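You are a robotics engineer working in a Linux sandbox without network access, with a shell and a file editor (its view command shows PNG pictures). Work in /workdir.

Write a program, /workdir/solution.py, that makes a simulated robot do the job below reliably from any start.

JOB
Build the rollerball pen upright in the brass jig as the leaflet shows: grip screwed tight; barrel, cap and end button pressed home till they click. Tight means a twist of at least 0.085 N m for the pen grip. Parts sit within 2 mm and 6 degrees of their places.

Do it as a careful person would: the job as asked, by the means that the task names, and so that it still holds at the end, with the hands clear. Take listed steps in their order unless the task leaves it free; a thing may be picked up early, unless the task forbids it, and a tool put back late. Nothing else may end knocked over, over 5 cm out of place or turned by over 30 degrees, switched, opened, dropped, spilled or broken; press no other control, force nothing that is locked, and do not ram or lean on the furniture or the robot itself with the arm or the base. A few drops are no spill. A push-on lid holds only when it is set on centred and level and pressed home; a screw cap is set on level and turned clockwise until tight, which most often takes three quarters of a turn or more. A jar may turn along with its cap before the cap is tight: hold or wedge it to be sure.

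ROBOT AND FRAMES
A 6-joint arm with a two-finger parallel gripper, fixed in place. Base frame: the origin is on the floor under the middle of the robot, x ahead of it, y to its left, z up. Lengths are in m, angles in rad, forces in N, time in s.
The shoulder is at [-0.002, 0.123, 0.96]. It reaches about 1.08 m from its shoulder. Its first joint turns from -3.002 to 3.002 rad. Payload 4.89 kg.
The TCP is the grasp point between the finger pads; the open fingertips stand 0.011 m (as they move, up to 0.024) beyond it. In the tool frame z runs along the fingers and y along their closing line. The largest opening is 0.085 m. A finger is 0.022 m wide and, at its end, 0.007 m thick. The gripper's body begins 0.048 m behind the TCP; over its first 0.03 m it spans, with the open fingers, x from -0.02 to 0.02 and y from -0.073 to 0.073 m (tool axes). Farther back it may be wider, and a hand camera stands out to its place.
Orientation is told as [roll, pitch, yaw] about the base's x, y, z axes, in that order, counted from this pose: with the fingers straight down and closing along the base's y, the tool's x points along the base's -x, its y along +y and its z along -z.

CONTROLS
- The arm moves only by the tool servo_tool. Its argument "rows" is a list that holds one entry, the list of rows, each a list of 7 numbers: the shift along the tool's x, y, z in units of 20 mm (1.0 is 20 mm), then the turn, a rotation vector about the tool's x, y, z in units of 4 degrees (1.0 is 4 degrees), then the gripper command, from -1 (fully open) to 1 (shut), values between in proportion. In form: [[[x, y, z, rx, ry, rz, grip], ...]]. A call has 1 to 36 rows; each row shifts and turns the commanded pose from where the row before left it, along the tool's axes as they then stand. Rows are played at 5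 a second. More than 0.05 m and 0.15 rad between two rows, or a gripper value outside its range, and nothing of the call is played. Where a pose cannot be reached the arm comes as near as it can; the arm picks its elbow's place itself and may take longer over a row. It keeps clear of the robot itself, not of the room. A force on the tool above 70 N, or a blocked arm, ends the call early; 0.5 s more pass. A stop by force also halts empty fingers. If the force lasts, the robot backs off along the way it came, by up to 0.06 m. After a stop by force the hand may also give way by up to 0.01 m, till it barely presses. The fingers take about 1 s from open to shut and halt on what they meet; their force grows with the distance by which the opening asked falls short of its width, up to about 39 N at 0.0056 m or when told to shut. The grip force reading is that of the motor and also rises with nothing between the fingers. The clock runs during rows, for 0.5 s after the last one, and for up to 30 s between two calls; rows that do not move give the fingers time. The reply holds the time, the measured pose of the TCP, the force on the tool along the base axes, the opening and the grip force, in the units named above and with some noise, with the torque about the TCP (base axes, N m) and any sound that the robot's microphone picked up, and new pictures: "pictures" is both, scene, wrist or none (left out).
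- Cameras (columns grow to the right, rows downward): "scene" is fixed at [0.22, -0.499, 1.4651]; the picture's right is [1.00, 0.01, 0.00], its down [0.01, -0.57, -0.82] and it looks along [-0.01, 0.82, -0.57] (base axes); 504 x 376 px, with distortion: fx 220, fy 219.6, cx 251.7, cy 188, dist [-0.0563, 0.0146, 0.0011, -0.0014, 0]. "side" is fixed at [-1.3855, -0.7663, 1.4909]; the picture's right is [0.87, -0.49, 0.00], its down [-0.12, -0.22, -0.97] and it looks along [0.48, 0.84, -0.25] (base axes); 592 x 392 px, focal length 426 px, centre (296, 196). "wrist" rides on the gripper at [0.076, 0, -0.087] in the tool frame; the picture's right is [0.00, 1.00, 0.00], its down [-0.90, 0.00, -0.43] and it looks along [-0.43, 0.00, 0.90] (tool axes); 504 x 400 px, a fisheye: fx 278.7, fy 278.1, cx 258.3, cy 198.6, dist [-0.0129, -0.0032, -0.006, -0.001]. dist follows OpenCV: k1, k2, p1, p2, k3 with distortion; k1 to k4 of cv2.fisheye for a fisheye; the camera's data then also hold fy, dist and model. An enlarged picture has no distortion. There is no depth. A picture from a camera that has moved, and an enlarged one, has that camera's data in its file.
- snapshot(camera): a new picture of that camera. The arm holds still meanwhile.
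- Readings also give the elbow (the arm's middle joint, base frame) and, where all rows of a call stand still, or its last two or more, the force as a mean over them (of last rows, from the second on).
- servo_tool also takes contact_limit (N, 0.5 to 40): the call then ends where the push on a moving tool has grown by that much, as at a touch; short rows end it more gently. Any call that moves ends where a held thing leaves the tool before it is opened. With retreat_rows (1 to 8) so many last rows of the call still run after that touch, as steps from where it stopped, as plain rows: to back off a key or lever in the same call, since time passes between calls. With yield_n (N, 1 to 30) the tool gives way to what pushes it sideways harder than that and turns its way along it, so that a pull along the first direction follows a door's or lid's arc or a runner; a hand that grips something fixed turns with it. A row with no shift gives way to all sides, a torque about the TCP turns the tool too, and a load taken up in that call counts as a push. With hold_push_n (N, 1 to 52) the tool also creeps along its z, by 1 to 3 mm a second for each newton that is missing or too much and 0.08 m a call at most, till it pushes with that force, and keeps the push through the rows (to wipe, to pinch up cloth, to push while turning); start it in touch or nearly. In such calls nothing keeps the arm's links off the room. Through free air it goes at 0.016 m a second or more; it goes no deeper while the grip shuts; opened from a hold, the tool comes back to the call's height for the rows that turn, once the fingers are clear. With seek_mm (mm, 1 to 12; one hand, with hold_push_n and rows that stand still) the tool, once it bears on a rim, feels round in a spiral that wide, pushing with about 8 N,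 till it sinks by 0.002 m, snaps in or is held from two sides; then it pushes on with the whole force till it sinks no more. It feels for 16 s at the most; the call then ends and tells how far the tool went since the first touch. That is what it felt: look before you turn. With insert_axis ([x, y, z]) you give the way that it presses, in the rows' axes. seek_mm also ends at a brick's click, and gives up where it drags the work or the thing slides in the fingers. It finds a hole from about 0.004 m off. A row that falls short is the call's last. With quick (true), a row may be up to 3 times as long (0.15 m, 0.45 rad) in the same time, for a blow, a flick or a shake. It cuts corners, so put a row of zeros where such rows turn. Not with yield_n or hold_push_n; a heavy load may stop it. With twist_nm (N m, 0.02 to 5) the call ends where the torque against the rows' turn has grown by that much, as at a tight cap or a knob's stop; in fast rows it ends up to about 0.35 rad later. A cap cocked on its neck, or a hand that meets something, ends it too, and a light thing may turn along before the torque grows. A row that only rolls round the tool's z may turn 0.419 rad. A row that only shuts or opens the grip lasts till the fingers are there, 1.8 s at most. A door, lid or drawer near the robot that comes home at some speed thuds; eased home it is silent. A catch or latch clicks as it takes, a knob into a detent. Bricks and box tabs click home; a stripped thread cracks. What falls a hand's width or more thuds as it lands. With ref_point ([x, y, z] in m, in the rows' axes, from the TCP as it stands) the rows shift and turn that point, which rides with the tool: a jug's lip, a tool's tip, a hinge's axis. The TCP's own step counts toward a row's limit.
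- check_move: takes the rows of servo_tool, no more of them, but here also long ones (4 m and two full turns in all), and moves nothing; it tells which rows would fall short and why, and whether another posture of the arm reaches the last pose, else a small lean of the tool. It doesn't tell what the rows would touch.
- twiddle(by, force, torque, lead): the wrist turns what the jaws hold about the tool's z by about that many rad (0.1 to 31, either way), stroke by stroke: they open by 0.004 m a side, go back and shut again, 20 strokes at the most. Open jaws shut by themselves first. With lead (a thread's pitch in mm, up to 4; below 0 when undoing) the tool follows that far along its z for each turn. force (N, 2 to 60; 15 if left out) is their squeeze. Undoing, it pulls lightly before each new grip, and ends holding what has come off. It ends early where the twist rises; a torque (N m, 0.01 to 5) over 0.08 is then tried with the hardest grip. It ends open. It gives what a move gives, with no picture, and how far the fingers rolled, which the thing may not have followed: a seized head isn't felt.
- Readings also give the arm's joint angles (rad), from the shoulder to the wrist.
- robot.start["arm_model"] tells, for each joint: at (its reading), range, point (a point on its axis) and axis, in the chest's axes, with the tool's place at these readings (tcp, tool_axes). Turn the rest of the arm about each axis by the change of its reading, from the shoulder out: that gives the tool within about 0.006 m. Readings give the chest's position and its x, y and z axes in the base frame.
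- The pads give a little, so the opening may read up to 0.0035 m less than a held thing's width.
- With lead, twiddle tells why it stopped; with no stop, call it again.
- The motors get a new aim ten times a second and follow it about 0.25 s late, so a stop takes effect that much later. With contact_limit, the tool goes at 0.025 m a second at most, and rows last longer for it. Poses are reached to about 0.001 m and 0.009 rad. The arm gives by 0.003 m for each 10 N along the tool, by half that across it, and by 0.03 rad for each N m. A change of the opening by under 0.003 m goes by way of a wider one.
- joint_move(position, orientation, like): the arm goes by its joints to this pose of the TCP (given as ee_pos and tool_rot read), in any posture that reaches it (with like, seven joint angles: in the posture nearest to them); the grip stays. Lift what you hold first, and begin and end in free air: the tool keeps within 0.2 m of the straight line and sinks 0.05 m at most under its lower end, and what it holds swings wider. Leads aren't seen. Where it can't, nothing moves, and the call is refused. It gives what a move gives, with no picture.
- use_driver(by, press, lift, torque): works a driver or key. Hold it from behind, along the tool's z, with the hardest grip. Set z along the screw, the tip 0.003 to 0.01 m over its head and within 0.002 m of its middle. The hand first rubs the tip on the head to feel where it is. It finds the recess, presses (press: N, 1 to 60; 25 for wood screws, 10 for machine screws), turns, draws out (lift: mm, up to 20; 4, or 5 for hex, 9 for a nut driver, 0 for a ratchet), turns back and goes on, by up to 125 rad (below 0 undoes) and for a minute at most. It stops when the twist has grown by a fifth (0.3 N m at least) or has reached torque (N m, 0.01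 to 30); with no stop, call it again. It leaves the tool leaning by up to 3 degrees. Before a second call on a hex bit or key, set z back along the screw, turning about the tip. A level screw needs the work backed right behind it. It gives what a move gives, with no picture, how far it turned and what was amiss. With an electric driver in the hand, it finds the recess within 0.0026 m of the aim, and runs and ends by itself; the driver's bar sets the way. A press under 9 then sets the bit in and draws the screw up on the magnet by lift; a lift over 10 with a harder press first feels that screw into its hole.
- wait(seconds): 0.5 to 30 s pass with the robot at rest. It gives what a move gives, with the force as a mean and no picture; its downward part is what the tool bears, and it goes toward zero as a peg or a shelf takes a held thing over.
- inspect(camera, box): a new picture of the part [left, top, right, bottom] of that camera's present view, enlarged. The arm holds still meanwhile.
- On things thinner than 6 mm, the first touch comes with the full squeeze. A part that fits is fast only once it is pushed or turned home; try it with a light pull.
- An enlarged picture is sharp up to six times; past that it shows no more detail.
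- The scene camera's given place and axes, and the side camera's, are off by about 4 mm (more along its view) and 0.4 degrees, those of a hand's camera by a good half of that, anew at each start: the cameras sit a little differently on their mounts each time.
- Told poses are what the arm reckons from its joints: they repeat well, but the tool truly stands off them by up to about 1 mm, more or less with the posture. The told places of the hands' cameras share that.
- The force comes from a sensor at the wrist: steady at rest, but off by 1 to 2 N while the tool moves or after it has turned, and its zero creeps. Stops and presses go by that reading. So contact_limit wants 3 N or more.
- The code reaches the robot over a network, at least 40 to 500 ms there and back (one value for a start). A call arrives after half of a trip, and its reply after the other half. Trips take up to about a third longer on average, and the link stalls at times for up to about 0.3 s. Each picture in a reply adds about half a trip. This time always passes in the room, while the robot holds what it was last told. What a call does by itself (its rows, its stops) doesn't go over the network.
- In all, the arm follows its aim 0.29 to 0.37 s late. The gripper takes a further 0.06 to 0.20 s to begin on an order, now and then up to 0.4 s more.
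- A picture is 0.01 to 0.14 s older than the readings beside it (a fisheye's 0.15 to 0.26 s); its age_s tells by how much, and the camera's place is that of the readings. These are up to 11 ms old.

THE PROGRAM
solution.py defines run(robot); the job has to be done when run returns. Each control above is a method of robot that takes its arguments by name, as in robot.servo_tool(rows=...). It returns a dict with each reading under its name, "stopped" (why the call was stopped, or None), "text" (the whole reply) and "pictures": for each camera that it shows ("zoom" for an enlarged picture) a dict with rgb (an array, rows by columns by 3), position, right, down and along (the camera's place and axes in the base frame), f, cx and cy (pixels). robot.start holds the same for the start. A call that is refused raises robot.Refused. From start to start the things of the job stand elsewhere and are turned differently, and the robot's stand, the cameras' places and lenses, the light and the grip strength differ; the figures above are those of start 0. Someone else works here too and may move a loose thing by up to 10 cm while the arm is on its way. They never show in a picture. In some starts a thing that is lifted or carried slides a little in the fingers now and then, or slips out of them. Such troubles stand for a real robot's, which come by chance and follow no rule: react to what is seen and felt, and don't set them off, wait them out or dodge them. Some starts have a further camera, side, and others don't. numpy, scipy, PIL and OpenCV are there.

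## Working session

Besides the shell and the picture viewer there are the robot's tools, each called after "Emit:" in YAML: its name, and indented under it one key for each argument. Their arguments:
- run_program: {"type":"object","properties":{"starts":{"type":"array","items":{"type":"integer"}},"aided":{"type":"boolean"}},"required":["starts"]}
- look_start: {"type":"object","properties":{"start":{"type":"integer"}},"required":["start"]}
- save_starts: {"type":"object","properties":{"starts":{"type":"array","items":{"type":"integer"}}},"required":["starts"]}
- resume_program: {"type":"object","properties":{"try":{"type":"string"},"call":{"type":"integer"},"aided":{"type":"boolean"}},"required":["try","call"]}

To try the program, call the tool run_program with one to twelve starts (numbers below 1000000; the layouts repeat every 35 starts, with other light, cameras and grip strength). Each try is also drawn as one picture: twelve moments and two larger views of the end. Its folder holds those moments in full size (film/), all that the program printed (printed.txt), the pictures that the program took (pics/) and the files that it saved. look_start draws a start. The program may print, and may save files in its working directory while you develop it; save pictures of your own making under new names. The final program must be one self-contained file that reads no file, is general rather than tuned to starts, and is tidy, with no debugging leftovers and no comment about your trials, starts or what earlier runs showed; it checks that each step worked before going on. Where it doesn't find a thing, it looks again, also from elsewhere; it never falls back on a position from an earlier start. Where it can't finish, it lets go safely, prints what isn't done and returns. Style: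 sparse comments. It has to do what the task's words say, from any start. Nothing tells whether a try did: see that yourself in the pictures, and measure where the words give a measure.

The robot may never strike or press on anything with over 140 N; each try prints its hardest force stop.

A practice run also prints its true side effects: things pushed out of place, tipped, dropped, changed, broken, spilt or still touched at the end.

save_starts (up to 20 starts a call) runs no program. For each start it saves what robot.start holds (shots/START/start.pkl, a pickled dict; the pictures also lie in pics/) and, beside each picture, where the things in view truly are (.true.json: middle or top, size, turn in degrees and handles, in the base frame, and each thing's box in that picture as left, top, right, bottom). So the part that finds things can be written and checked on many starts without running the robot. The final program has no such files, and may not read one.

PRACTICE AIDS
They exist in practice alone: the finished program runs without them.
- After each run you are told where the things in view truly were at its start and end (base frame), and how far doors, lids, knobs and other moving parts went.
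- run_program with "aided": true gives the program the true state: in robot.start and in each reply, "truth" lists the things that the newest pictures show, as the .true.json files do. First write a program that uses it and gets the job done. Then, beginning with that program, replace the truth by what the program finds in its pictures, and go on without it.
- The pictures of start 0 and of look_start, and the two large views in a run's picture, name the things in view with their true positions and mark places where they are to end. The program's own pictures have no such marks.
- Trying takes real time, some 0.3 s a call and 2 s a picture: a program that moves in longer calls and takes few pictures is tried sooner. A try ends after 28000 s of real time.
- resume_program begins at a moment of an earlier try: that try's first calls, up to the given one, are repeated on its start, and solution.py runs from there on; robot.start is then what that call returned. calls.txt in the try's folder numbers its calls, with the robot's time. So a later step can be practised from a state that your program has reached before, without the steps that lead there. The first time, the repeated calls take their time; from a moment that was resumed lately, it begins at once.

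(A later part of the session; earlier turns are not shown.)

```bash
cd /workdir && cat src/f_arm.py src/g_bench.py
```

```text
# ---------------------------------------------------------------- the arm

SHOULDER = np.array([0.06, 0.0, 0.96])
UPPER_ARM, FOREARM, WRIST_OFFSET, WRIST_LINK, TOOL_LENGTH = 0.425, 0.392, 0.134, 0.1, 0.242
LINK_RADIUS, LEAST_SPAN, FULL_SPAN, LEAST_PITCH = 0.06, 0.195, 0.812, -0.25
CAMERA = np.array([0.076, 0.0, -0.087])
FULLY_OPEN, THREAD_PITCH = 0.085, 1.0
GIVE = 0.3 * MM    # of the arm, for each newton
ROOMY = 14 * MM    # the distance kept from things on the way


class Trouble(Exception):
    """A step did not work."""


def dot(a, b):
    return np.sum(a * b, -1, keepdims=True)


def leg(hypotenuse, other):
    return np.sqrt((hypotenuse ** 2 - other ** 2).clip(min=0))


def reach_at(height):
    """How near and how far ahead of the shoulder the forearm can end at this height over it."""
    leant_back = UPPER_ARM * np.sin(LEAST_PITCH) + leg(FOREARM, height - UPPER_ARM * np.cos(LEAST_PITCH))
    return np.maximum(leant_back, leg(LEAST_SPAN, height)), leg(FULL_SPAN, height)


def posture(p, R):
    """For arrays of hand poses: which ones are in easy reach, the first and last joint, and points in the links."""
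    wrist = p - TOOL_LENGTH * R[..., 2] - SHOULDER
    radius = np.hypot(wrist[..., :1], wrist[..., 1:2]).clip(min=WRIST_OFFSET)
    base = np.arctan2(wrist[..., 1:2], wrist[..., :1]) - np.arcsin(WRIST_OFFSET / radius)
    out = np.cos(base) * X + np.sin(base) * Y
    left = np.cross(UP, out)
    link = unit(np.cross(R[..., 2], left))
    end = wrist - WRIST_LINK * link - WRIST_OFFSET * left
    span = np.linalg.norm(end, axis=-1, keepdims=True)
    bend = np.arccos(((span ** 2 + UPPER_ARM ** 2 - FOREARM ** 2) / (2 * span * UPPER_ARM)).clip(-1, 1))
    pitch = np.arctan2(dot(end, out), end[..., 2:]) - bend
    elbow = UPPER_ARM * (np.sin(pitch) * out + np.cos(pitch) * UP)
    roll = np.arctan2(-dot(R[..., 0], np.cross(R[..., 2], link)), -dot(R[..., 0], link))
    easy = (span < FULL_SPAN - 7 * MM) & (dot(end, out) > reach_at(end[..., 2:])[0] + 7 * MM) & (np.abs(roll) < 2.9)
    easy &= (radius > 0.22) & (dot(p - SHOULDER, out) > 0.3) & (np.abs(dot(R[..., 2], left)) < 0.9)
    links = [end, wrist, wrist - WRIST_LINK * link, end + 0.06 * left]
    links += [end + share * (elbow - end) for share in (0.15, 0.3, 0.5)]
    return easy[..., 0], base[..., 0], roll[..., 0], np.stack(links, -2) + SHOULDER


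def within_reach(p, R):
    """The hand places, moved level to or from the shoulder where they are too far or too near."""
    _, base, _, links = posture(p, R)
    out, end = np.cos(base)[..., None] * X + np.sin(base)[..., None] * Y, links[..., 0, :] - SHOULDER
    return p + out * (dot(end, out).clip(*reach_at(end[..., 2:])) - dot(end, out))


def chart(pose):
    """Place, lean and heading as numbers that interpolate without winding the wrist through its stop."""
    lean = swing(-UP, pose.axis)
    heading = bearing(-(turn(-lean) @ pose.R)[:, 0])
    _, base, roll, _ = posture(pose.p, pose.R)
    return np.r_[pose.p, lean, base - roll + wrap(heading - base + roll)]


def line(start, goal, step, turn_step):
    """Poses from the start (left out) to the goal."""
    a, b = chart(start), chart(goal)
    count = max(np.linalg.norm((b - a)[:3]) / step, np.linalg.norm((b - a)[3:]) / turn_step, 1)
    charts = np.linspace(a, b, int(np.ceil(count - 1e-6)) + 1)[1:]
    return [Pose(c[:3], turn(c[3:6]) @ hand_turn(c[6])) for c in charts]


def path(poses, step, turn_step):
    return [pose for start, goal in zip(poses, poses[1:]) for pose in line(start, goal, step, turn_step)]


def stack(poses):
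    return np.array([pose.p for pose in poses]), np.array([pose.R for pose in poses])


class Arm:
    """Keeps track of the commanded pose (aim) and the measured one."""

    def __init__(self, robot):
        self.robot, self.asked, self.clicked = robot, FULLY_OPEN, False
        self.note(robot.start)
        self.aim = self.pose

    def note(self, reply):
        self.pose = Pose(reply["ee_pos"], Rotation.from_euler("xyz", reply["tool_rot"]).as_matrix() @ DOWNWARD)
        self.opening = reply["grip_width"]
        self.clicked |= any(sound in reply["text"].partition("heard:")[2] for sound in ("snap", "click"))
        return reply["stopped"] if "stopped" in reply else None

    @property
    def holding(self):
        return self.asked == 0 and self.opening > 2 * MM

    def play(self, poses, **options):
        """Leads the aim through the poses; tells why the arm stopped early, if it did."""
        for first in range(0, len(poses), 36):
            rows = []
            for pose in poses[first:first + 36]:
                step, self.aim = self.aim.inverse() @ pose, pose
                rows.append([*step.p / 0.02, *turn_vector(step.R) / np.radians(4), 1 - 2 * self.asked / FULLY_OPEN])
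            stopped = self.note(self.robot.servo_tool(rows=[np.array(rows).tolist()], **options))
            if stopped:
                self.aim = self.pose
                return stopped
        return None

    def move(self, *goals, step=0.035, turn_step=0.12):
        p, R = stack(path([self.aim, *goals], step, turn_step))
        poses = path([self.aim, *map(Pose, within_reach(p, R), R)], 0.045, 0.14)
        stopped = self.play(poses + poses[-1:])
        miss = self.aim.inverse() @ self.pose
        if np.linalg.norm(miss.p) > 1.5 * MM or np.linalg.norm(turn_vector(miss.R)) > 0.008:
            self.aim = self.pose
        if stopped or np.linalg.norm(miss.p) > 8 * MM:
            raise Trouble(f"a move ended early ({stopped or 'out of reach'})")

    def rise(self, by, step=8 * MM):
        self.move(self.aim.shifted(UP * by), step=step)

    def descend(self, by, force, gently=8 * MM, step=0.7 * MM):
        """Goes straight down, the last stretch gently; tells whether it met something."""
        start, slower, end = self.aim, self.aim.shifted(-UP * max(0.0, by - gently)), self.aim.shifted(-UP * by)
        if by > 0 and self.play(line(start, slower, 3.5 * MM, 1) + line(slower, end, step, 1), contact_limit=force):
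            self.aim = Pose([*start.p[:2], self.pose.p[2]], start.R)
            return True
        return False

    def centre(self, held_point, place, tolerance=0.3 * MM):
        """Brings a point of the tool frame over a place. The servo swallows small steps, so it hops."""
        for _ in range(3):
            miss = (place - self.pose(held_point)) * [1, 1, 0]
            if np.linalg.norm(miss) < tolerance:
                break
            goal = self.aim.shifted(miss)
            self.move(goal.shifted(2 * MM * UP + 1.5 * MM * unit(miss)), goal)

    def grip(self, opening):
        self.asked = min(opening, FULLY_OPEN)
        self.play([self.aim] * 2)

    def twiddle(self, by, torque):
        stopped = self.note(self.robot.twiddle(by=by, lead=THREAD_PITCH, torque=torque))
        self.aim, self.asked = self.pose, self.opening
        return stopped


# ---------------------------------------------------------------- keeping clear

def box_points(x, y, z, pitch):
    """Points on the faces of a box with these ranges (mm)."""
    axes = [np.linspace(*span, int(np.ceil((span[1] - span[0]) / pitch)) + 1) for span in (x, y, z)]
    points = np.array(list(itertools.product(*axes)))
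    return points[np.any((points == points.min(0)) | (points == points.max(0)), 1)] * MM


@functools.cache
def hand_points(opening_mm):
    """Points on the fingers, and points on the rest of the hand."""
    pad, back, knuckle = finger_boxes(opening_mm * MM)
    y = opening_mm / 2
    finger = np.concatenate([box_points((-x, x), (y0, y1), (z0, z1), 4) for x, y0, y1, z0, z1 in (pad, back)])
    links = np.r_[box_points((-knuckle[0], knuckle[0]), knuckle[1:3], knuckle[3:], 6),
                  box_points((-20, 20), (y + 2, y + 34), (-48, -27), 7)]
    side = np.r_[finger, links]
    body = [box_points((-20, 20), (-y - 2, y + 2), (-46, -33), 5),
            box_points((-20, 20), (-56 - 0.4 * y, 56 + 0.4 * y), (-82, -46), 10),
            box_points((60, 98), (-15, 15), (-112, -60), 10),
            box_points((-56, -30), (-15, 15), (-105, -60), 10)]
    body += [(ring_of(20) * 42 - UP * z) * MM for z in range(82, 240, 14)]
    return np.r_[side, side * [1, -1, 1]], np.concatenate(body)


class Room:
    """Things as heights over the table; whatever is clear of them is also clear on its way straight up."""

    def __init__(self, things, floor, middle):
        self.things, self.floor, self.middle, self.reliefs = things, floor, middle, {}

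    def heights(self, points, margin):
        if margin not in self.reliefs:
            grid = Grid(self.middle, 0.55 + 6 * margin, max(1 * MM, margin / 6))
            self.reliefs[margin] = grid, grid.relief(self.things, self.floor, margin)
        grid, relief = self.reliefs[margin]
        return grid.read(relief, points)

    def sunk(self, points, p, R, margin):
        """For each pose: how far the deepest of its points lies under the heights."""
        placed = points @ R.transpose(0, 2, 1) + p[:, None]
        return (self.heights(placed, margin) - placed[..., 2]).max(1)

    def lack(self, p, R, opening, margin):
        """For each hand pose: how far it must rise to come clear; below 0 if it is clear."""
        fingers, body = hand_points(round(opening / MM))
        links = posture(p, R)[3]
        arm = (self.heights(links, LINK_RADIUS + 0.01) - links[..., 2]).max(1) + LINK_RADIUS
        return np.max([self.sunk(fingers, p, R, margin), self.sunk(body, p, R, margin + 4 * MM) + 3 * MM, arm], 0)


# ---------------------------------------------------------------- surveying the bench

TALLEST, SURE = 0.14, 0.2
HEADINGS = np.radians(np.arange(0, 360, 15))
VIEWING_TURNS = np.array([hand_turn(heading, lean) for heading in HEADINGS
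                          for lean in (-0.55, -0.25, 0, 0.25, 0.5, 0.75)])
ZONES = [(-0.24, 0.02), (-0.12, 0.15), (0, 0), (0.12, 0.15), (0.24, 0.02)]
OUTER_ZONES = [(0.42, 0.0), (0.32, 0.2), (0, 0.26), (-0.32, 0.2), (-0.38, -0.08)]


class Bench:
    """The robot and what it knows of the things before it."""

    def __init__(self, robot):
        self.robot, self.arm = robot, Arm(robot)
        picture = robot.start["pictures"].get("wrist") or robot.snapshot(camera="wrist")["pictures"]["wrist"]
        self.eye = Eye(picture, self.arm.pose)
        self.fixtures, self.loose, self.built = {}, {}, {}
        self.jig = self.held = self.grasp = None

    def things(self, *without):
        parts = {**self.loose, **self.built}
        return [*self.fixtures.items(), *((part.shape, pose) for part, pose in parts.items() if part not in without)]

    def room(self, *without):
        return Room(self.things(*without), self.jig.p[2], self.jig.p)

    def airspace(self):
        """While a part is not accounted for, it may stand anywhere."""
        known = {*self.loose, *self.built, self.held}.issuperset(PARTS)
        return Room(self.things(), self.jig.p[2] + (0 if known else TALLEST), self.jig.p)

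    def clear_heights(self, room, p, R):
        """For each hand pose: the least height at which the hand and what it holds have room."""
        lack = room.lack(p, R, max(self.arm.opening, self.arm.asked), ROOMY)
        if self.held:
            lack = np.maximum(lack, room.sunk(self.grasp(self.held.rough.skin[:, :3]), p, R, ROOMY))
        return p[:, 2] + lack + 12 * MM

    def travel(self, goal):
        """Goes over all things to the goal, or to the lowest roomy pose above it."""
        arm, room = self.arm, self.airspace()
        p, R = stack([arm.aim, *line(arm.aim, goal, 8 * MM, 0.035)])
        least = self.clear_heights(room, p, R)
        first, last = least[0], max(least[-1], goal.p[2])
        for _ in range(2):
            low = np.maximum(p[:, 2], ndimage.maximum_filter1d(least, 5))
            p[:, 2] = np.minimum(np.maximum.accumulate(low), np.maximum.accumulate(low[::-1])[::-1])
            least = self.clear_heights(room, within_reach(p, R), R)
        if p[:, 2].max() > max(arm.aim.p[2], goal.p[2]) + 0.4:
            raise Trouble("the way is blocked")
        if first > arm.aim.p[2] + 4 * MM:
            arm.move(Pose(p[0], R[0]), step=8 * MM)
        stops = [*range(0, len(p) - 1, 3), len(p) - 1]
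        arm.move(*(Pose(p[i], R[i]) for i in stops), step=0.025 if self.held else 0.035)
        if last < p[-1, 2] - 4 * MM:
            arm.move(*line(Pose(p[-1], goal.R), Pose([*goal.p[:2], last], goal.R), 0.012, 1), step=0.02)

    def zoom(self, box):
        picture = self.robot.inspect(camera="wrist", box=[float(edge) for edge in box])["pictures"]["zoom"]
        return View(picture, self.arm.pose, self.arm.opening, self.eye)

    def look(self, point, radius):
        return self.zoom(self.eye.box(self.arm.pose, point, radius))

    def look_anew(self, point, radius, distance, seen, target=None, tilt=0.45, gaze=0.2, front=(0, 0, 0)):
        """A view of the point from a new direction: best from its front, at this tilt and this angle to the fingers."""
        R = np.tile(VIEWING_TURNS, (2, 1, 1))
        farther = np.repeat([1, 1.35], len(VIEWING_TURNS))
        sights = R @ [-np.sin(gaze), 0, np.cos(gaze)]
        p = point - distance * farther[:, None] * sights - R @ self.eye.mount.p
        easy, _, roll, _ = posture(p, R)
        easy &= self.airspace().lack(p, R, self.arm.opening, 30 * MM) < -15 * MM
        rays = point - sights[:, None] * np.arange(0.012, 0.15, 0.004)[:, None]
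        hidden = np.any(self.room(target).heights(rays, 4 * MM) > rays[..., 2], 1)
        apart = [np.arccos((sights @ unit(point - view.camera.p)).clip(-1, 1)) for view in seen]
        winding = np.abs(roll - posture(self.arm.pose.p, self.arm.pose.R)[2])
        cost = (1.2 * np.abs(np.arccos(-sights[:, 2].clip(-1, 1)) - tilt) - np.min([0.85 + 0 * roll, *apart], 0)
                + farther + 0.5 * hidden + sights @ front + 0.05 * winding + 0.03 * np.abs(roll))
        for best in np.flatnonzero(easy)[cost[easy].argsort()][:3]:
            with contextlib.suppress(Trouble):
                self.travel(Pose(p[best], R[best]))
                return [self.look(point, radius)]
        return []

    def look_twice(self, point, radius, distance, target=None, tilt=0.45):
        views = self.look_anew(point, radius, distance, [], target, tilt)
        return views + self.look_anew(point, radius, distance, views, target, tilt)

    def perch(self, azimuth, towards=None):
        """Takes the camera to a place high over the table's near end."""
        place = SHOULDER + 0.34 * level(azimuth) + 0.545 * UP
        R = hand_turn(azimuth if towards is None else bearing(towards - place), 0.35)
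        self.arm.move(Pose(place - R @ self.eye.mount.p, R))

    def confirm_jig(self, azimuth, wide, ray):
        """Looks at a likely spot from two places; tells whether the jig and its leaflet are there."""
        spot = wide[0].camera.p + 0.75 * ray
        self.perch(azimuth, spot)
        views = [self.look(spot, 0.11)]
        self.eye.balance(views)
        for view in wide:
            view.classify()
        jig, quality = fit_jig(views, guess_jig(views[0], ray))
        if quality < 0.08:
            return False
        self.perch(azimuth + np.copysign(0.45, wrap(bearing(jig.p - SHOULDER) - azimuth)), jig.p)
        views.append(self.look(jig.p, 0.11))
        jig, quality = fit_jig(views, jig)
        leaflet, leaflet_quality = fit_leaflet([*wide, *views, self.look(jig.p, 0.33)], jig)
        self.place_fixtures(jig, leaflet)
        return quality > 0.16 and leaflet_quality > 0.25

    def find_jig(self):
        """Looks down from high up, first straight ahead and then to the sides; gives the wide pictures."""
        arm, (u, _), side = self.arm, self.eye.centre, 0.46 * self.eye.size[0]
        arm.rise(max(0.0, SHOULDER[2] + 0.37 - arm.pose.p[2]), 0.035)
        for azimuth in bearing(arm.pose.p - SHOULDER) + np.array([0, -0.5, 0.5, -1.1, 1.1]):
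            self.perch(azimuth)
            wide = [self.zoom([left, 0, left + side, side]) for left in (u - side + 8, u - 8)]
            for _, ray in sorted(jig_hints(wide[0]) + jig_hints(wide[1]), key=lambda hint: -hint[0])[:4]:
                with contextlib.suppress(Trouble):
                    if self.confirm_jig(azimuth, wide, ray):
                        return wide
        raise Trouble("the jig was not found")

    def place_fixtures(self, jig, leaflet):
        """The jig's x is taken to the right of someone who reads the leaflet."""
        self.jig = upright(jig.p, leaflet.yaw + wrap(jig.yaw - leaflet.yaw, np.pi))
        leaflet = upright([*leaflet.p[:2], jig.p[2]], leaflet.yaw)
        self.fixtures.update({JIG: self.jig, LEAFLET: leaflet, WALL: leaflet})

    def calibrate(self):
        """Measures the jig, and with it the error of the camera's mount, from several sides."""
        views = self.look_twice(self.jig.p + 0.03 * UP, 0.08, 0.32)
        jig, _ = refine(JIG, self.jig, views, [0.03] * 3 + [0, 0, 0.1], reach=0.012)
        for distance, tilt, gaze in ((0.28, 0.0, 0.55), (0.33, 0.9, 0.15), (0.33, 0.55, 0.55), (0.33, 0.9, 0.4)):
            views += self.look_anew(jig.p + 0.025 * UP, 0.065, distance, views, tilt=tilt, gaze=gaze)
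        self.eye.balance(views)
        for reach in (4 * MM, 1.5 * MM):
            jig, support = refine(JIG, jig, views, [0.03] * 3 + [0, 0, 0.1], reach=reach, calibrate=True)
        if support < 0.35:
            raise Trouble("the jig could not be measured")
        self.place_fixtures(jig, self.fixtures[LEAFLET])
        return views

    def scan(self, zones):
        return [view for x, y in zones for view in self.look_twice(self.jig([x, -y, 0.02]), 0.16, 0.45)]

    def floors(self, spot):
        """The heights of the table and of the slabs that lie at the spot or close by."""
        slabs = [(self.fixtures[shape], shape.slab.corners.max(0)) for shape in SLABS]
        past = [(np.max(np.abs(pose.local(spot))[:2] - size[:2]), size[2]) for pose, size in slabs]
        heights = [top for by, top in past if by < 15 * MM] + [0.0] * int(min(past)[0] > -15 * MM)
        return self.jig.p[2] + np.array(heights)

    def hints(self, part, views, maps, middle, half):
        """Where in a square about the middle the part may be: strength, spot and whether that is a slot."""
        grid = Grid(middle, half, 1.5 * MM)
        ground = grid.relief([(shape.slab, self.fixtures[shape]) for shape in SLABS], self.jig.p[2])
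        slots = [slot for slot in self.fixtures[BLOCK](part.slots) if np.abs(slot - middle)[:2].max() < half]
        return [(1.0, slot, True) for slot in slots] + [
            (strength / (1 + (np.linalg.norm(spot - self.jig.p) / 0.36) ** 6), spot, False)
            for strength, spot in part_hints(part, views, maps, grid, ground)]

    def identify(self, part, views, middle, half=0.03):
        """The best fit of the part in a square about the middle, and its quality."""
        others = self.things(part)
        maps = [view.unexplained(others) for view in views]
        fits = [(None, 0.0)]
        for _, spot, slotted in self.hints(part, views, maps, middle, half)[:3]:
            floors, rests = (spot[2:], part.rests[:1]) if slotted else (self.floors(spot), part.rests)
            fits.append(fit_part(part, views, maps, others, spot, floors, rests))
            if fits[-1][1] > 1.5 * SURE:
                break
        return max(fits, key=lambda fit: fit[1])

    def missing(self):
        return [part for part in PARTS if part not in {*self.loose, *self.built, self.held}]

    def examine(self, part, spot, slotted, sure=SURE):
        """Looks closely at a spot and notes the missing parts there that could be taken for this one."""
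        middle, radius = spot + (part.middle if slotted else 0.008 * UP), max(0.04, 0.7 * part.length)
        views = self.look_twice(middle, radius, 0.26, tilt=0.6)
        alike = [other for other in self.missing() if {*other.colours} & {*part.colours} or len(other.slots) > 1]
        while alike and views:
            fits = {other: self.identify(other, views, spot) for other in alike}
            alike = sorted((other for other in alike if fits[other][1] > sure), key=lambda other: fits[other][1])
            if alike:
                best = alike.pop()
                pose = fits[best][0]
                if np.linalg.norm((pose(best.rough.skin[:, :3]) - spot)[:, :2], axis=1).min() < 12 * MM:
                    self.loose[best] = pose

    def follow_hints(self, views, middle, half, sure=SURE):
        """Examines the likeliest spots in the views till no part is missing."""
        tried = []
        for _ in range(3 + 2 * len(self.missing()) if views else 0):
            maps = [view.unexplained(self.things()) for view in views] if self.missing() else []
            hints = [(strength, part, spot, slotted) for part in self.missing()
                     for strength, spot, slotted in self.hints(part, views, maps, middle, half)
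                     if all(np.linalg.norm((spot - old)[:2]) > 12 * MM for old in tried)]
            if not hints:
                break
            _, part, spot, slotted = max(hints, key=lambda hint: hint[0])
            tried.append(spot)
            self.examine(part, spot, slotted, sure)

    def search_everywhere(self):
        between = np.add(ZONES + OUTER_ZONES, (0.06, -0.04))
        for zones, sure in ((ZONES, SURE), (OUTER_ZONES, SURE), (between, 0.6 * SURE)):
            if self.missing():
                self.follow_hints(self.scan(zones), self.jig.p, 0.55, sure)
        if self.missing():
            raise Trouble("not found: " + ", ".join(part.name for part in self.missing()))

    def find_again(self, part, near):
        """Looks for a part that may have moved: where it was, round about, and then everywhere."""
        self.loose.pop(part, None)
        self.built.pop(part, None)
        slotted = any(np.linalg.norm(slot - near) < 6 * MM for slot in self.fixtures[BLOCK](part.slots))
        self.examine(part, near, slotted)
        if self.missing():
            self.follow_hints(self.look_twice(near, 0.15, 0.4), near, 0.16)
        self.search_everywhere()

    def fingers_down(self, point, opening, headings=HEADINGS):
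        """The roomiest upright hand pose with the fingertips at the point."""
        R = np.array([hand_turn(heading) for heading in headings])
        p = np.tile(point + tip_length(opening) * UP, (len(R), 1))
        easy, _, roll, _ = posture(p, R)
        room = self.room(*self.built)
        cost = sum(room.lack(p, R, opening, margin).clip(min=-4 * MM) for margin in (3 * MM, 12 * MM))
        best = np.argmin(cost / MM + np.abs(roll) + 1000 * ~easy)
        return Pose(p[best], R[best])

    def press_on(self, hand, force):
        """Presses with shut fingertips on what they meet at this pose; gives the height at which they rest."""
        arm = self.arm
        self.travel(hand)
        arm.grip(0.0)
        arm.centre(np.zeros(3), hand.p)
        beyond = 5 * MM + 2 * force * GIVE
        if not arm.descend(arm.pose.p[2] - hand.p[2] + beyond, force, beyond + 4 * MM, (0.4 + 0.02 * force) * MM):
            raise Trouble("the fingertips met nothing")
        return arm.pose.p[2] - tip_length(0.0)

    def calibrate_closely(self, views):
        """Feels the jig's true height and measures the camera's mount again at working distance."""
        top = self.jig.p + BARREL.mouth * UP
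        rise = self.press_on(self.fingers_down(top, 0.0), 3) - top[2]
        if abs(rise) > 6 * MM:
            raise Trouble("the jig's top is not where it was seen")
        self.arm.rise(0.02)
        self.arm.grip(0.03)
        close = []
        for _ in range(3):
            close += self.look_anew(top, 0.03, 0.165, close, tilt=0.42, gaze=0.42)
        jig = self.jig.shifted(rise * UP)
        for reach in (3 * MM, 1 * MM):
            jig, _ = refine(JIG, jig, views + 2 * close, [0.01, 0.01, 0, 0, 0, 0.05], self.things()[1:], reach,
                            calibrate=True)
        for poses in (self.fixtures, self.loose):
            poses.update({thing: pose.shifted(jig.p - self.jig.p) for thing, pose in poses.items()})
        self.place_fixtures(jig, self.fixtures[LEAFLET])

    def survey(self):
        self.fixtures, self.loose, self.eye.error = {}, {}, np.zeros(6)
        self.find_jig()
        jig_views = self.calibrate()
        views = self.scan(ZONES)
        leaflet, _ = refine(LEAFLET, self.fixtures[LEAFLET], views, [0.03, 0.03, 0, 0, 0, 0.1], reach=0.015)
        self.place_fixtures(self.jig, leaflet)
        for shape, stock in ((BOARD, ()), (BLOCK, (BARREL, RING))):
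            pose, quality = fit_slab(shape, views, self.jig, self.things(), stock)
            if quality < 0.02:
                raise Trouble("the parts block or the peg board was not found")
            self.fixtures[shape] = pose
        self.follow_hints(views, self.jig.p, 0.42)
        self.search_everywhere()
        self.calibrate_closely(jig_views)
```

```bash
cd /workdir && cat src/h_grasps.py
```

```text
# ---------------------------------------------------------------- choosing a grasp

LEANS = np.radians(np.arange(-54, 55, 9))
PAD_RIM = np.array([*((x, 0, 0) for x in range(-10, 11, 2)), *itertools.product((-11, 11), [0], range(-24, 1, 2))]) * MM
STEEPEST, TIP_OVER = np.radians([62, 72])
NUDGE = 45 * MM
STAND_OFF = 36 * MM    # from the pen, while the camera measures both it and the held part

Clearance = collections.namedtuple("Clearance", "margin gap play cost")
Plan = collections.namedtuple("Plan", "score hand opening solid goal direct")
CLEARANCES = [Clearance(9 * MM, 3 * MM, 8 * MM, 0.0), Clearance(9 * MM, 1.3 * MM, 8 * MM, 0.1),
              Clearance(4 * MM, 1.3 * MM, 7 * MM, 0.25), Clearance(4 * MM, 0.0, 7 * MM, 0.4),
              Clearance(1.5 * MM, 0.6 * MM, 4.5 * MM, 0.5), Clearance(1 * MM, 0.0, 4.5 * MM, 0.7)]


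class Grasps:
    """All ways to close the fingers on a part, as arrays: across its zone, its body or its arm, or on its ends."""

    def __init__(self, part, pose, way):
        lying = abs(pose.axis[2]) < 0.3
        low, high = part.zone[0] * (way == "zone" or not lying), part.zone[1]
        touch = np.arange(low + 0.5 * MM, high, MM)[:, None] * UP
        heights = np.linspace(low - 4 * MM, high + 2 * MM, 14)
        self.solid, headings, offsets, along = part.shape.corners, HEADINGS, np.arange(-7, 8, 3.5) * MM, pose.axis
        if way == "ends":
            self.solid, touch = self.solid[self.solid[:, 0] < 9 * MM], part.middle + 4 * MM * ring_of(8)
            headings = bearing(pose.axis) + np.array([-0.5, 0.5]) * np.pi
            heights, offsets, along = np.arange(-8, 0) * MM, np.arange(-8, 9) * MM, UP
        elif way == "arm":
            self.solid, heights = self.solid[self.solid[:, 0] > 9 * MM], np.arange(-32, -10, 3) * MM
            touch = self.solid.mean(0) * X + np.arange(-33, -4)[:, None] * MM * UP
            headings, offsets = pose.yaw + np.array([0, np.pi]), np.arange(-21, 22) * MM
        elif abs(pose.axis[2]) < 0.99:
            headings, offsets = bearing(pose.axis) + np.array([0, np.pi]), np.arange(-9, 9, 0.75) * MM
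        elif part.period:
            headings = pose.yaw + np.pi / 2 + np.arange(0, 6.2, part.period)
        turns = np.array([hand_turn(heading, lean) for heading in headings for lean in LEANS])
        t, h, o = np.indices((len(turns), len(heights), len(offsets))).reshape(3, -1)
        in_tool, axes = turns.transpose(0, 2, 1) @ pose.R, unit(along @ turns * [1, 0, 1])[t]
        across = in_tool[:, 1] @ self.solid.T
        self.width, self.R, self.lean = np.ptp(across, axis=1)[t], turns[t], LEANS[t % len(LEANS)]
        # The part's foot, seen from the point between the fingertips.
        foot = offsets[o, None] * np.cross(axes, Y) - heights[h, None] * axes
        x, _, z = np.moveaxis(foot[:, None] + (touch @ in_tool.transpose(0, 2, 1))[t], -1, 0)
        touching = (np.min([11 * MM - np.abs(x), -z, z + 26 * MM], 0) / (3 * MM)).clip(0, 1)
        hold = (touching.sum(1) / min(len(touch), 12)).clip(max=1)
        rim = PAD_RIM - foot[:, None]
        aside = np.abs(dot(rim, np.cross(axes, Y)[:, None]))
        self.lowest = (dot(rim, axes[:, None]) + 2 * (aside - 4 * MM).clip(min=0)).min((1, 2))
        self.seat_lean = np.arctan2(-axes[:, 0], -axes[:, 2])
        foot += tip_length(self.width.min()) * UP - (across.min(1) + across.max(1))[t, None] / 2 * Y
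        self.sight = self.seat_lean + np.arctan2(CAMERA[0] - foot[:, 0], foot[:, 2] - CAMERA[2])
        self.p = pose.p - np.einsum("nij,nj->ni", self.R, foot)
        easy, _, roll, _ = posture(self.p, self.R)
        self.usable = easy & posture(self.p + 0.05 * UP, self.R)[0] & (hold > min(0.3, 25 * part.girth))
        off_middle = np.sum(touching * np.abs(x), 1) / (touching.sum(1) + 1e-9)
        self.score = hold - 12 * off_middle - 0.12 * np.abs(self.lean) - 0.03 * np.abs(roll)


class Planner:
    """Finds a grasp that can take a part to its seat, or else to a roomier place."""

    def __init__(self, bench, part):
        self.part, self.jig, self.bench = part, bench.jig, bench
        self.around, self.beside_pen = bench.room(part), bench.room(part, *bench.built)
        self.pen = Room([(other.shape, pose) for other, pose in bench.built.items()], 0.0, self.jig.p)

    def reachable(self, pose, grasps, scores, clearance):
        """The grasps, best first, at which the open hand touches nothing."""
        on_pen = np.linalg.norm((pose.p - self.jig.p)[:2]) < 6 * MM
        room, itself = self.beside_pen if on_pen else self.around, Room([(self.part.shape, pose)], 0.0, pose.p)
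        order = np.flatnonzero(grasps.usable & np.isfinite(scores))
        points = np.concatenate(hand_points(round((grasps.width.min() + clearance.play) / MM)))
        for few in (points[points[:, 2] == points[:, 2].max()], points[::29]):
            order = order[room.sunk(few, grasps.p[order], grasps.R[order], clearance.margin) < -clearance.gap]
        order = order[np.argsort(-scores[order])]
        while len(order):
            batch, order = order[:150], order[150:]
            p, R, opening = grasps.p[batch], grasps.R[batch], grasps.width[batch].max() + clearance.play
            clear = room.lack(p, R, opening, clearance.margin) < -clearance.gap
            clear &= posture(p + (room.lack(p, R, opening, ROOMY)[:, None] + ROOMY) * UP, R)[0]
            clear &= itself.sunk(np.concatenate(hand_points(round(opening / MM))), p, R, 0.5 * MM) < 0
            for index in batch[clear]:
                if grasps.usable[index]:
                    yield index, Pose(grasps.p[index], grasps.R[index]), opening
            order = order[grasps.usable[order]]

    def seat(self, grasp, opening):
        """The best hand pose that holds the part on its seat, with its cost."""
        yaws = np.arange(0, 6.2, self.part.period if self.part is BARREL else np.pi / 12)
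        seats = [self.jig @ upright(self.part.seat * UP, yaw) for yaw in yaws]
        p, R = stack([seat @ grasp.inverse() for seat in seats])
        easy, _, roll, _ = posture(p, R)
        above = p + (self.part.mouth - self.part.seat + 0.04) * UP
        easy &= posture(above, R)[0]
        easy &= self.beside_pen.lack(above - 1.5 * STAND_OFF * np.cross(UP, R[..., 1]), R, opening, ROOMY) < 0
        easy &= self.beside_pen.lack(p, R, opening, 4 * MM) < -1 * MM
        easy &= self.pen.sunk(hand_points(round(opening / MM))[1], p, R, 4 * MM) < 0
        crowded = self.beside_pen.lack(p, R, opening, 45 * MM) > 0
        cost = np.where(easy, 0.03 * np.abs(roll) + 0.1 * crowded + 0.1 * (self.part is CLIP) * (yaws != 0), np.inf)
        return cost.min(), Pose(p[cost.argmin()], R[cost.argmin()])

    def direct(self, pose):
        grasps, (worst, best), plans = Grasps(self.part, pose, "zone"), self.part.clear, []
        scores = grasps.score - 0.2 * np.abs(grasps.seat_lean)
        scores -= 0.3 * (best - grasps.lowest).clip(min=0) / (best - worst)
        scores -= 0.25 * (grasps.sight > 1.1) + 0.5 * (grasps.sight < 0.2) * self.part.slender    # hard to measure
        scores -= 0.7 * (self.part is CLIP) * (grasps.width > CLIP.girth + 0.7 * MM)    # a pad on its arm twists it
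        scores[(np.abs(grasps.seat_lean) > STEEPEST) | (grasps.lowest < worst)] = -np.inf
        for clearance in CLEARANCES:
            grasps.usable &= scores - clearance.cost > max([plan.score for plan in plans], default=-np.inf)
            for index, hand, opening in self.reachable(pose, grasps, scores, clearance):
                cost, goal = self.seat(hand.inverse() @ pose, opening)
                if np.isfinite(cost):
                    plans.append(Plan(scores[index] - clearance.cost - cost, hand, opening, grasps.solid, goal, True))
                    break
                grasps.usable &= (np.abs(grasps.seat_lean - grasps.seat_lean[index]) > 0.05) | (
                    np.abs(grasps.lowest - grasps.lowest[index]) > 3 * MM)
        return max(plans, key=lambda plan: plan.score, default=None)

    def free_spots(self):
        """The roomiest places on the table between the slabs and the leaflet, and on the peg board."""
        grid, fixtures, spots = Grid(self.jig.p, 0.4, 4 * MM), self.bench.fixtures, []
        relief = grid.relief(self.around.things, self.jig.p[2]) + grid.relief([(LEAFLET, fixtures[LEAFLET])], 0, 0.04)
        for shapes, floor, weight in (((*SLABS, LEAFLET), 0, 3), ([BOARD], BOARD.slab.corners[:, 2].max(), 1)):
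            feet = np.concatenate([fixtures[shape](shape.slab.corners) for shape in shapes])
            inside = cv2.fillConvexPoly(np.zeros(relief.shape, np.uint8), cv2.convexHull(grid.cells(feet)), 1)
            free = relief < self.jig.p[2] + floor + 2 * MM
            space = np.minimum(ndimage.distance_transform_edt(free), weight * ndimage.distance_transform_edt(inside))
            spots += [grid.points(relief)[cell] for cell in peaks(np.float32(space), 11, 3, 3)]
        return spots

    def set_down(self, grasp, opening, lean):
        """Hand poses that lay the held part down, each with how far the part would fall."""
        for spot, heading in itertools.product(self.free_spots(), HEADINGS[::2]):
            R = hand_turn(heading, lean)
            points = grasp(self.part.rough.skin[:, :3]) @ R.T
            p = spot - np.r_[(points.min(0) + points.max(0))[:2] / 2, points[:, 2].min()]
            fall = max(0.0, self.around.lack(p[None], R[None], opening, 6 * MM)[0] + 0.5 * MM)
            room = self.around.heights(points + p, 4 * MM).max() < spot[2] + 2 * MM
            if room and fall < 5 * MM and posture(p, R)[0] and posture(p + 0.06 * UP, R)[0]:
                yield Pose(p + fall * UP, R), fall

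    def ways_aside(self, pose):
        """Sets of grasps, each with the leans at which to lay the part down again, and a cost."""
        part, lying, headlong = self.part, abs(pose.axis[2]) < 0.3, pose.axis[2] < -0.7
        ways = {"body": True, "ends": lying and not part.slender, "arm": headlong and part is CLIP}
        for way in filter(ways.get, ways):
            grasps = Grasps(part, pose, way)
            cost = 0.2 * (way == "body") if part is CLIP else 0.3 * (way == "ends")
            yield grasps, grasps.lean, cost + 1.5 * headlong
            if headlong:
                yield grasps, grasps.lean - np.copysign(np.pi / 2 if way == "arm" else TIP_OVER, grasps.lean), cost
            if part is CLIP and way != "body":
                arm_x, _, arm_z = (pose.R[:, 0] @ grasps.R).T
                yield grasps, np.arctan2(arm_x, arm_z), -0.6

    def detour(self, pose):
        """A grasp that lays the part down elsewhere: on its side if it stood on its head, the clip on its arm."""
        picks = []
        for grasps, leans, cost in self.ways_aside(pose):
            down = np.sin(leans)[:, None] * grasps.R[..., 0] + np.cos(leans)[:, None] * grasps.R[..., 2]
            pads = tip_length(grasps.width) * np.cos(leans) + 11 * MM * np.abs(np.sin(leans))
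            fall = dot(grasps.p, down)[:, 0] + pads + 1.5 * MM - (down @ pose(self.part.shape.corners).T).max(1)
            scores = grasps.score - cost - 150 * fall.clip(min=0) * (leans != grasps.lean)
            scores[(leans < -0.95) | (leans > 0.65)] = -np.inf
            for clearance in CLEARANCES:
                for index, hand, opening in itertools.islice(self.reachable(pose, grasps, scores, clearance), 1):
                    picks.append((scores[index] - clearance.cost, hand, opening, grasps.solid, leans[index]))
        for score, hand, opening, solid, lean in sorted(picks, key=lambda pick: -pick[0]):
            grasp = hand.inverse() @ pose
            onward = []
            for goal, fall in self.set_down(grasp, opening, lean):
                follow = self.direct(goal.shifted(-fall * UP) @ grasp)
                onward.append(((follow.score if follow else np.random.uniform(-1.1, -1)) - 80 * fall, goal))
            if onward:
                prospect, goal = max(onward, key=lambda pair: pair[0])
                return Plan(min(score, prospect) - 0.25, hand, opening, solid, goal, False)
        return None

    def plan(self, pose, choosy):
        plans = [self.direct(pose)]
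        if not plans[0] or (choosy and plans[0].score < 0):
            plans.append(self.detour(pose))
        return max(filter(None, plans), key=lambda plan: plan.score, default=None)

    def nudge(self, pose):
        """A hand pose with the shut fingertips behind the part, and the level stroke that pushes it to more room."""
        points, ways = pose(self.part.rough.skin[:, :3]), ring_of(36)
        middle, foot = points.mean(0), points[:, 2].min()
        cost = sum((self.around.heights(points + share * NUDGE * ways[:, None], margin * MM) > foot + 3 * MM).mean(1)
                   for share, margin in ((0.25, 0), (0.5, 0), (1, 0), (1, 9), (1, 30)))
        cost += 3 * np.linalg.norm(middle + NUDGE * ways[:, None] - self.free_spots(), axis=2).min(1)
        for way in ways[cost.argsort()]:
            back = np.r_[middle[:2], foot + 2.5 * MM + tip_length(0.0)]
            back += (((points - middle) @ way).min() - 17 * MM) * way
            hands = [Pose(back + by * MM * np.cross(UP, way), hand_turn(bearing(way) + k * np.pi / 2))
                     for by in (0, -5, 5, -10, 10) for k in range(4)]
            (p, R), stroke = stack(hands), (NUDGE + 9 * MM) * way
            clear = [posture(p + share * stroke, R)[0] & (self.around.lack(p + share * stroke, R, 0.0, 1.5 * MM) < 0)
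                     for share in np.linspace(0, 1, 6)]
            for hand in itertools.compress(hands, np.all(clear, 0)):
                return hand, stroke
        raise Trouble(f"the {self.part.name} cannot be reached")
```

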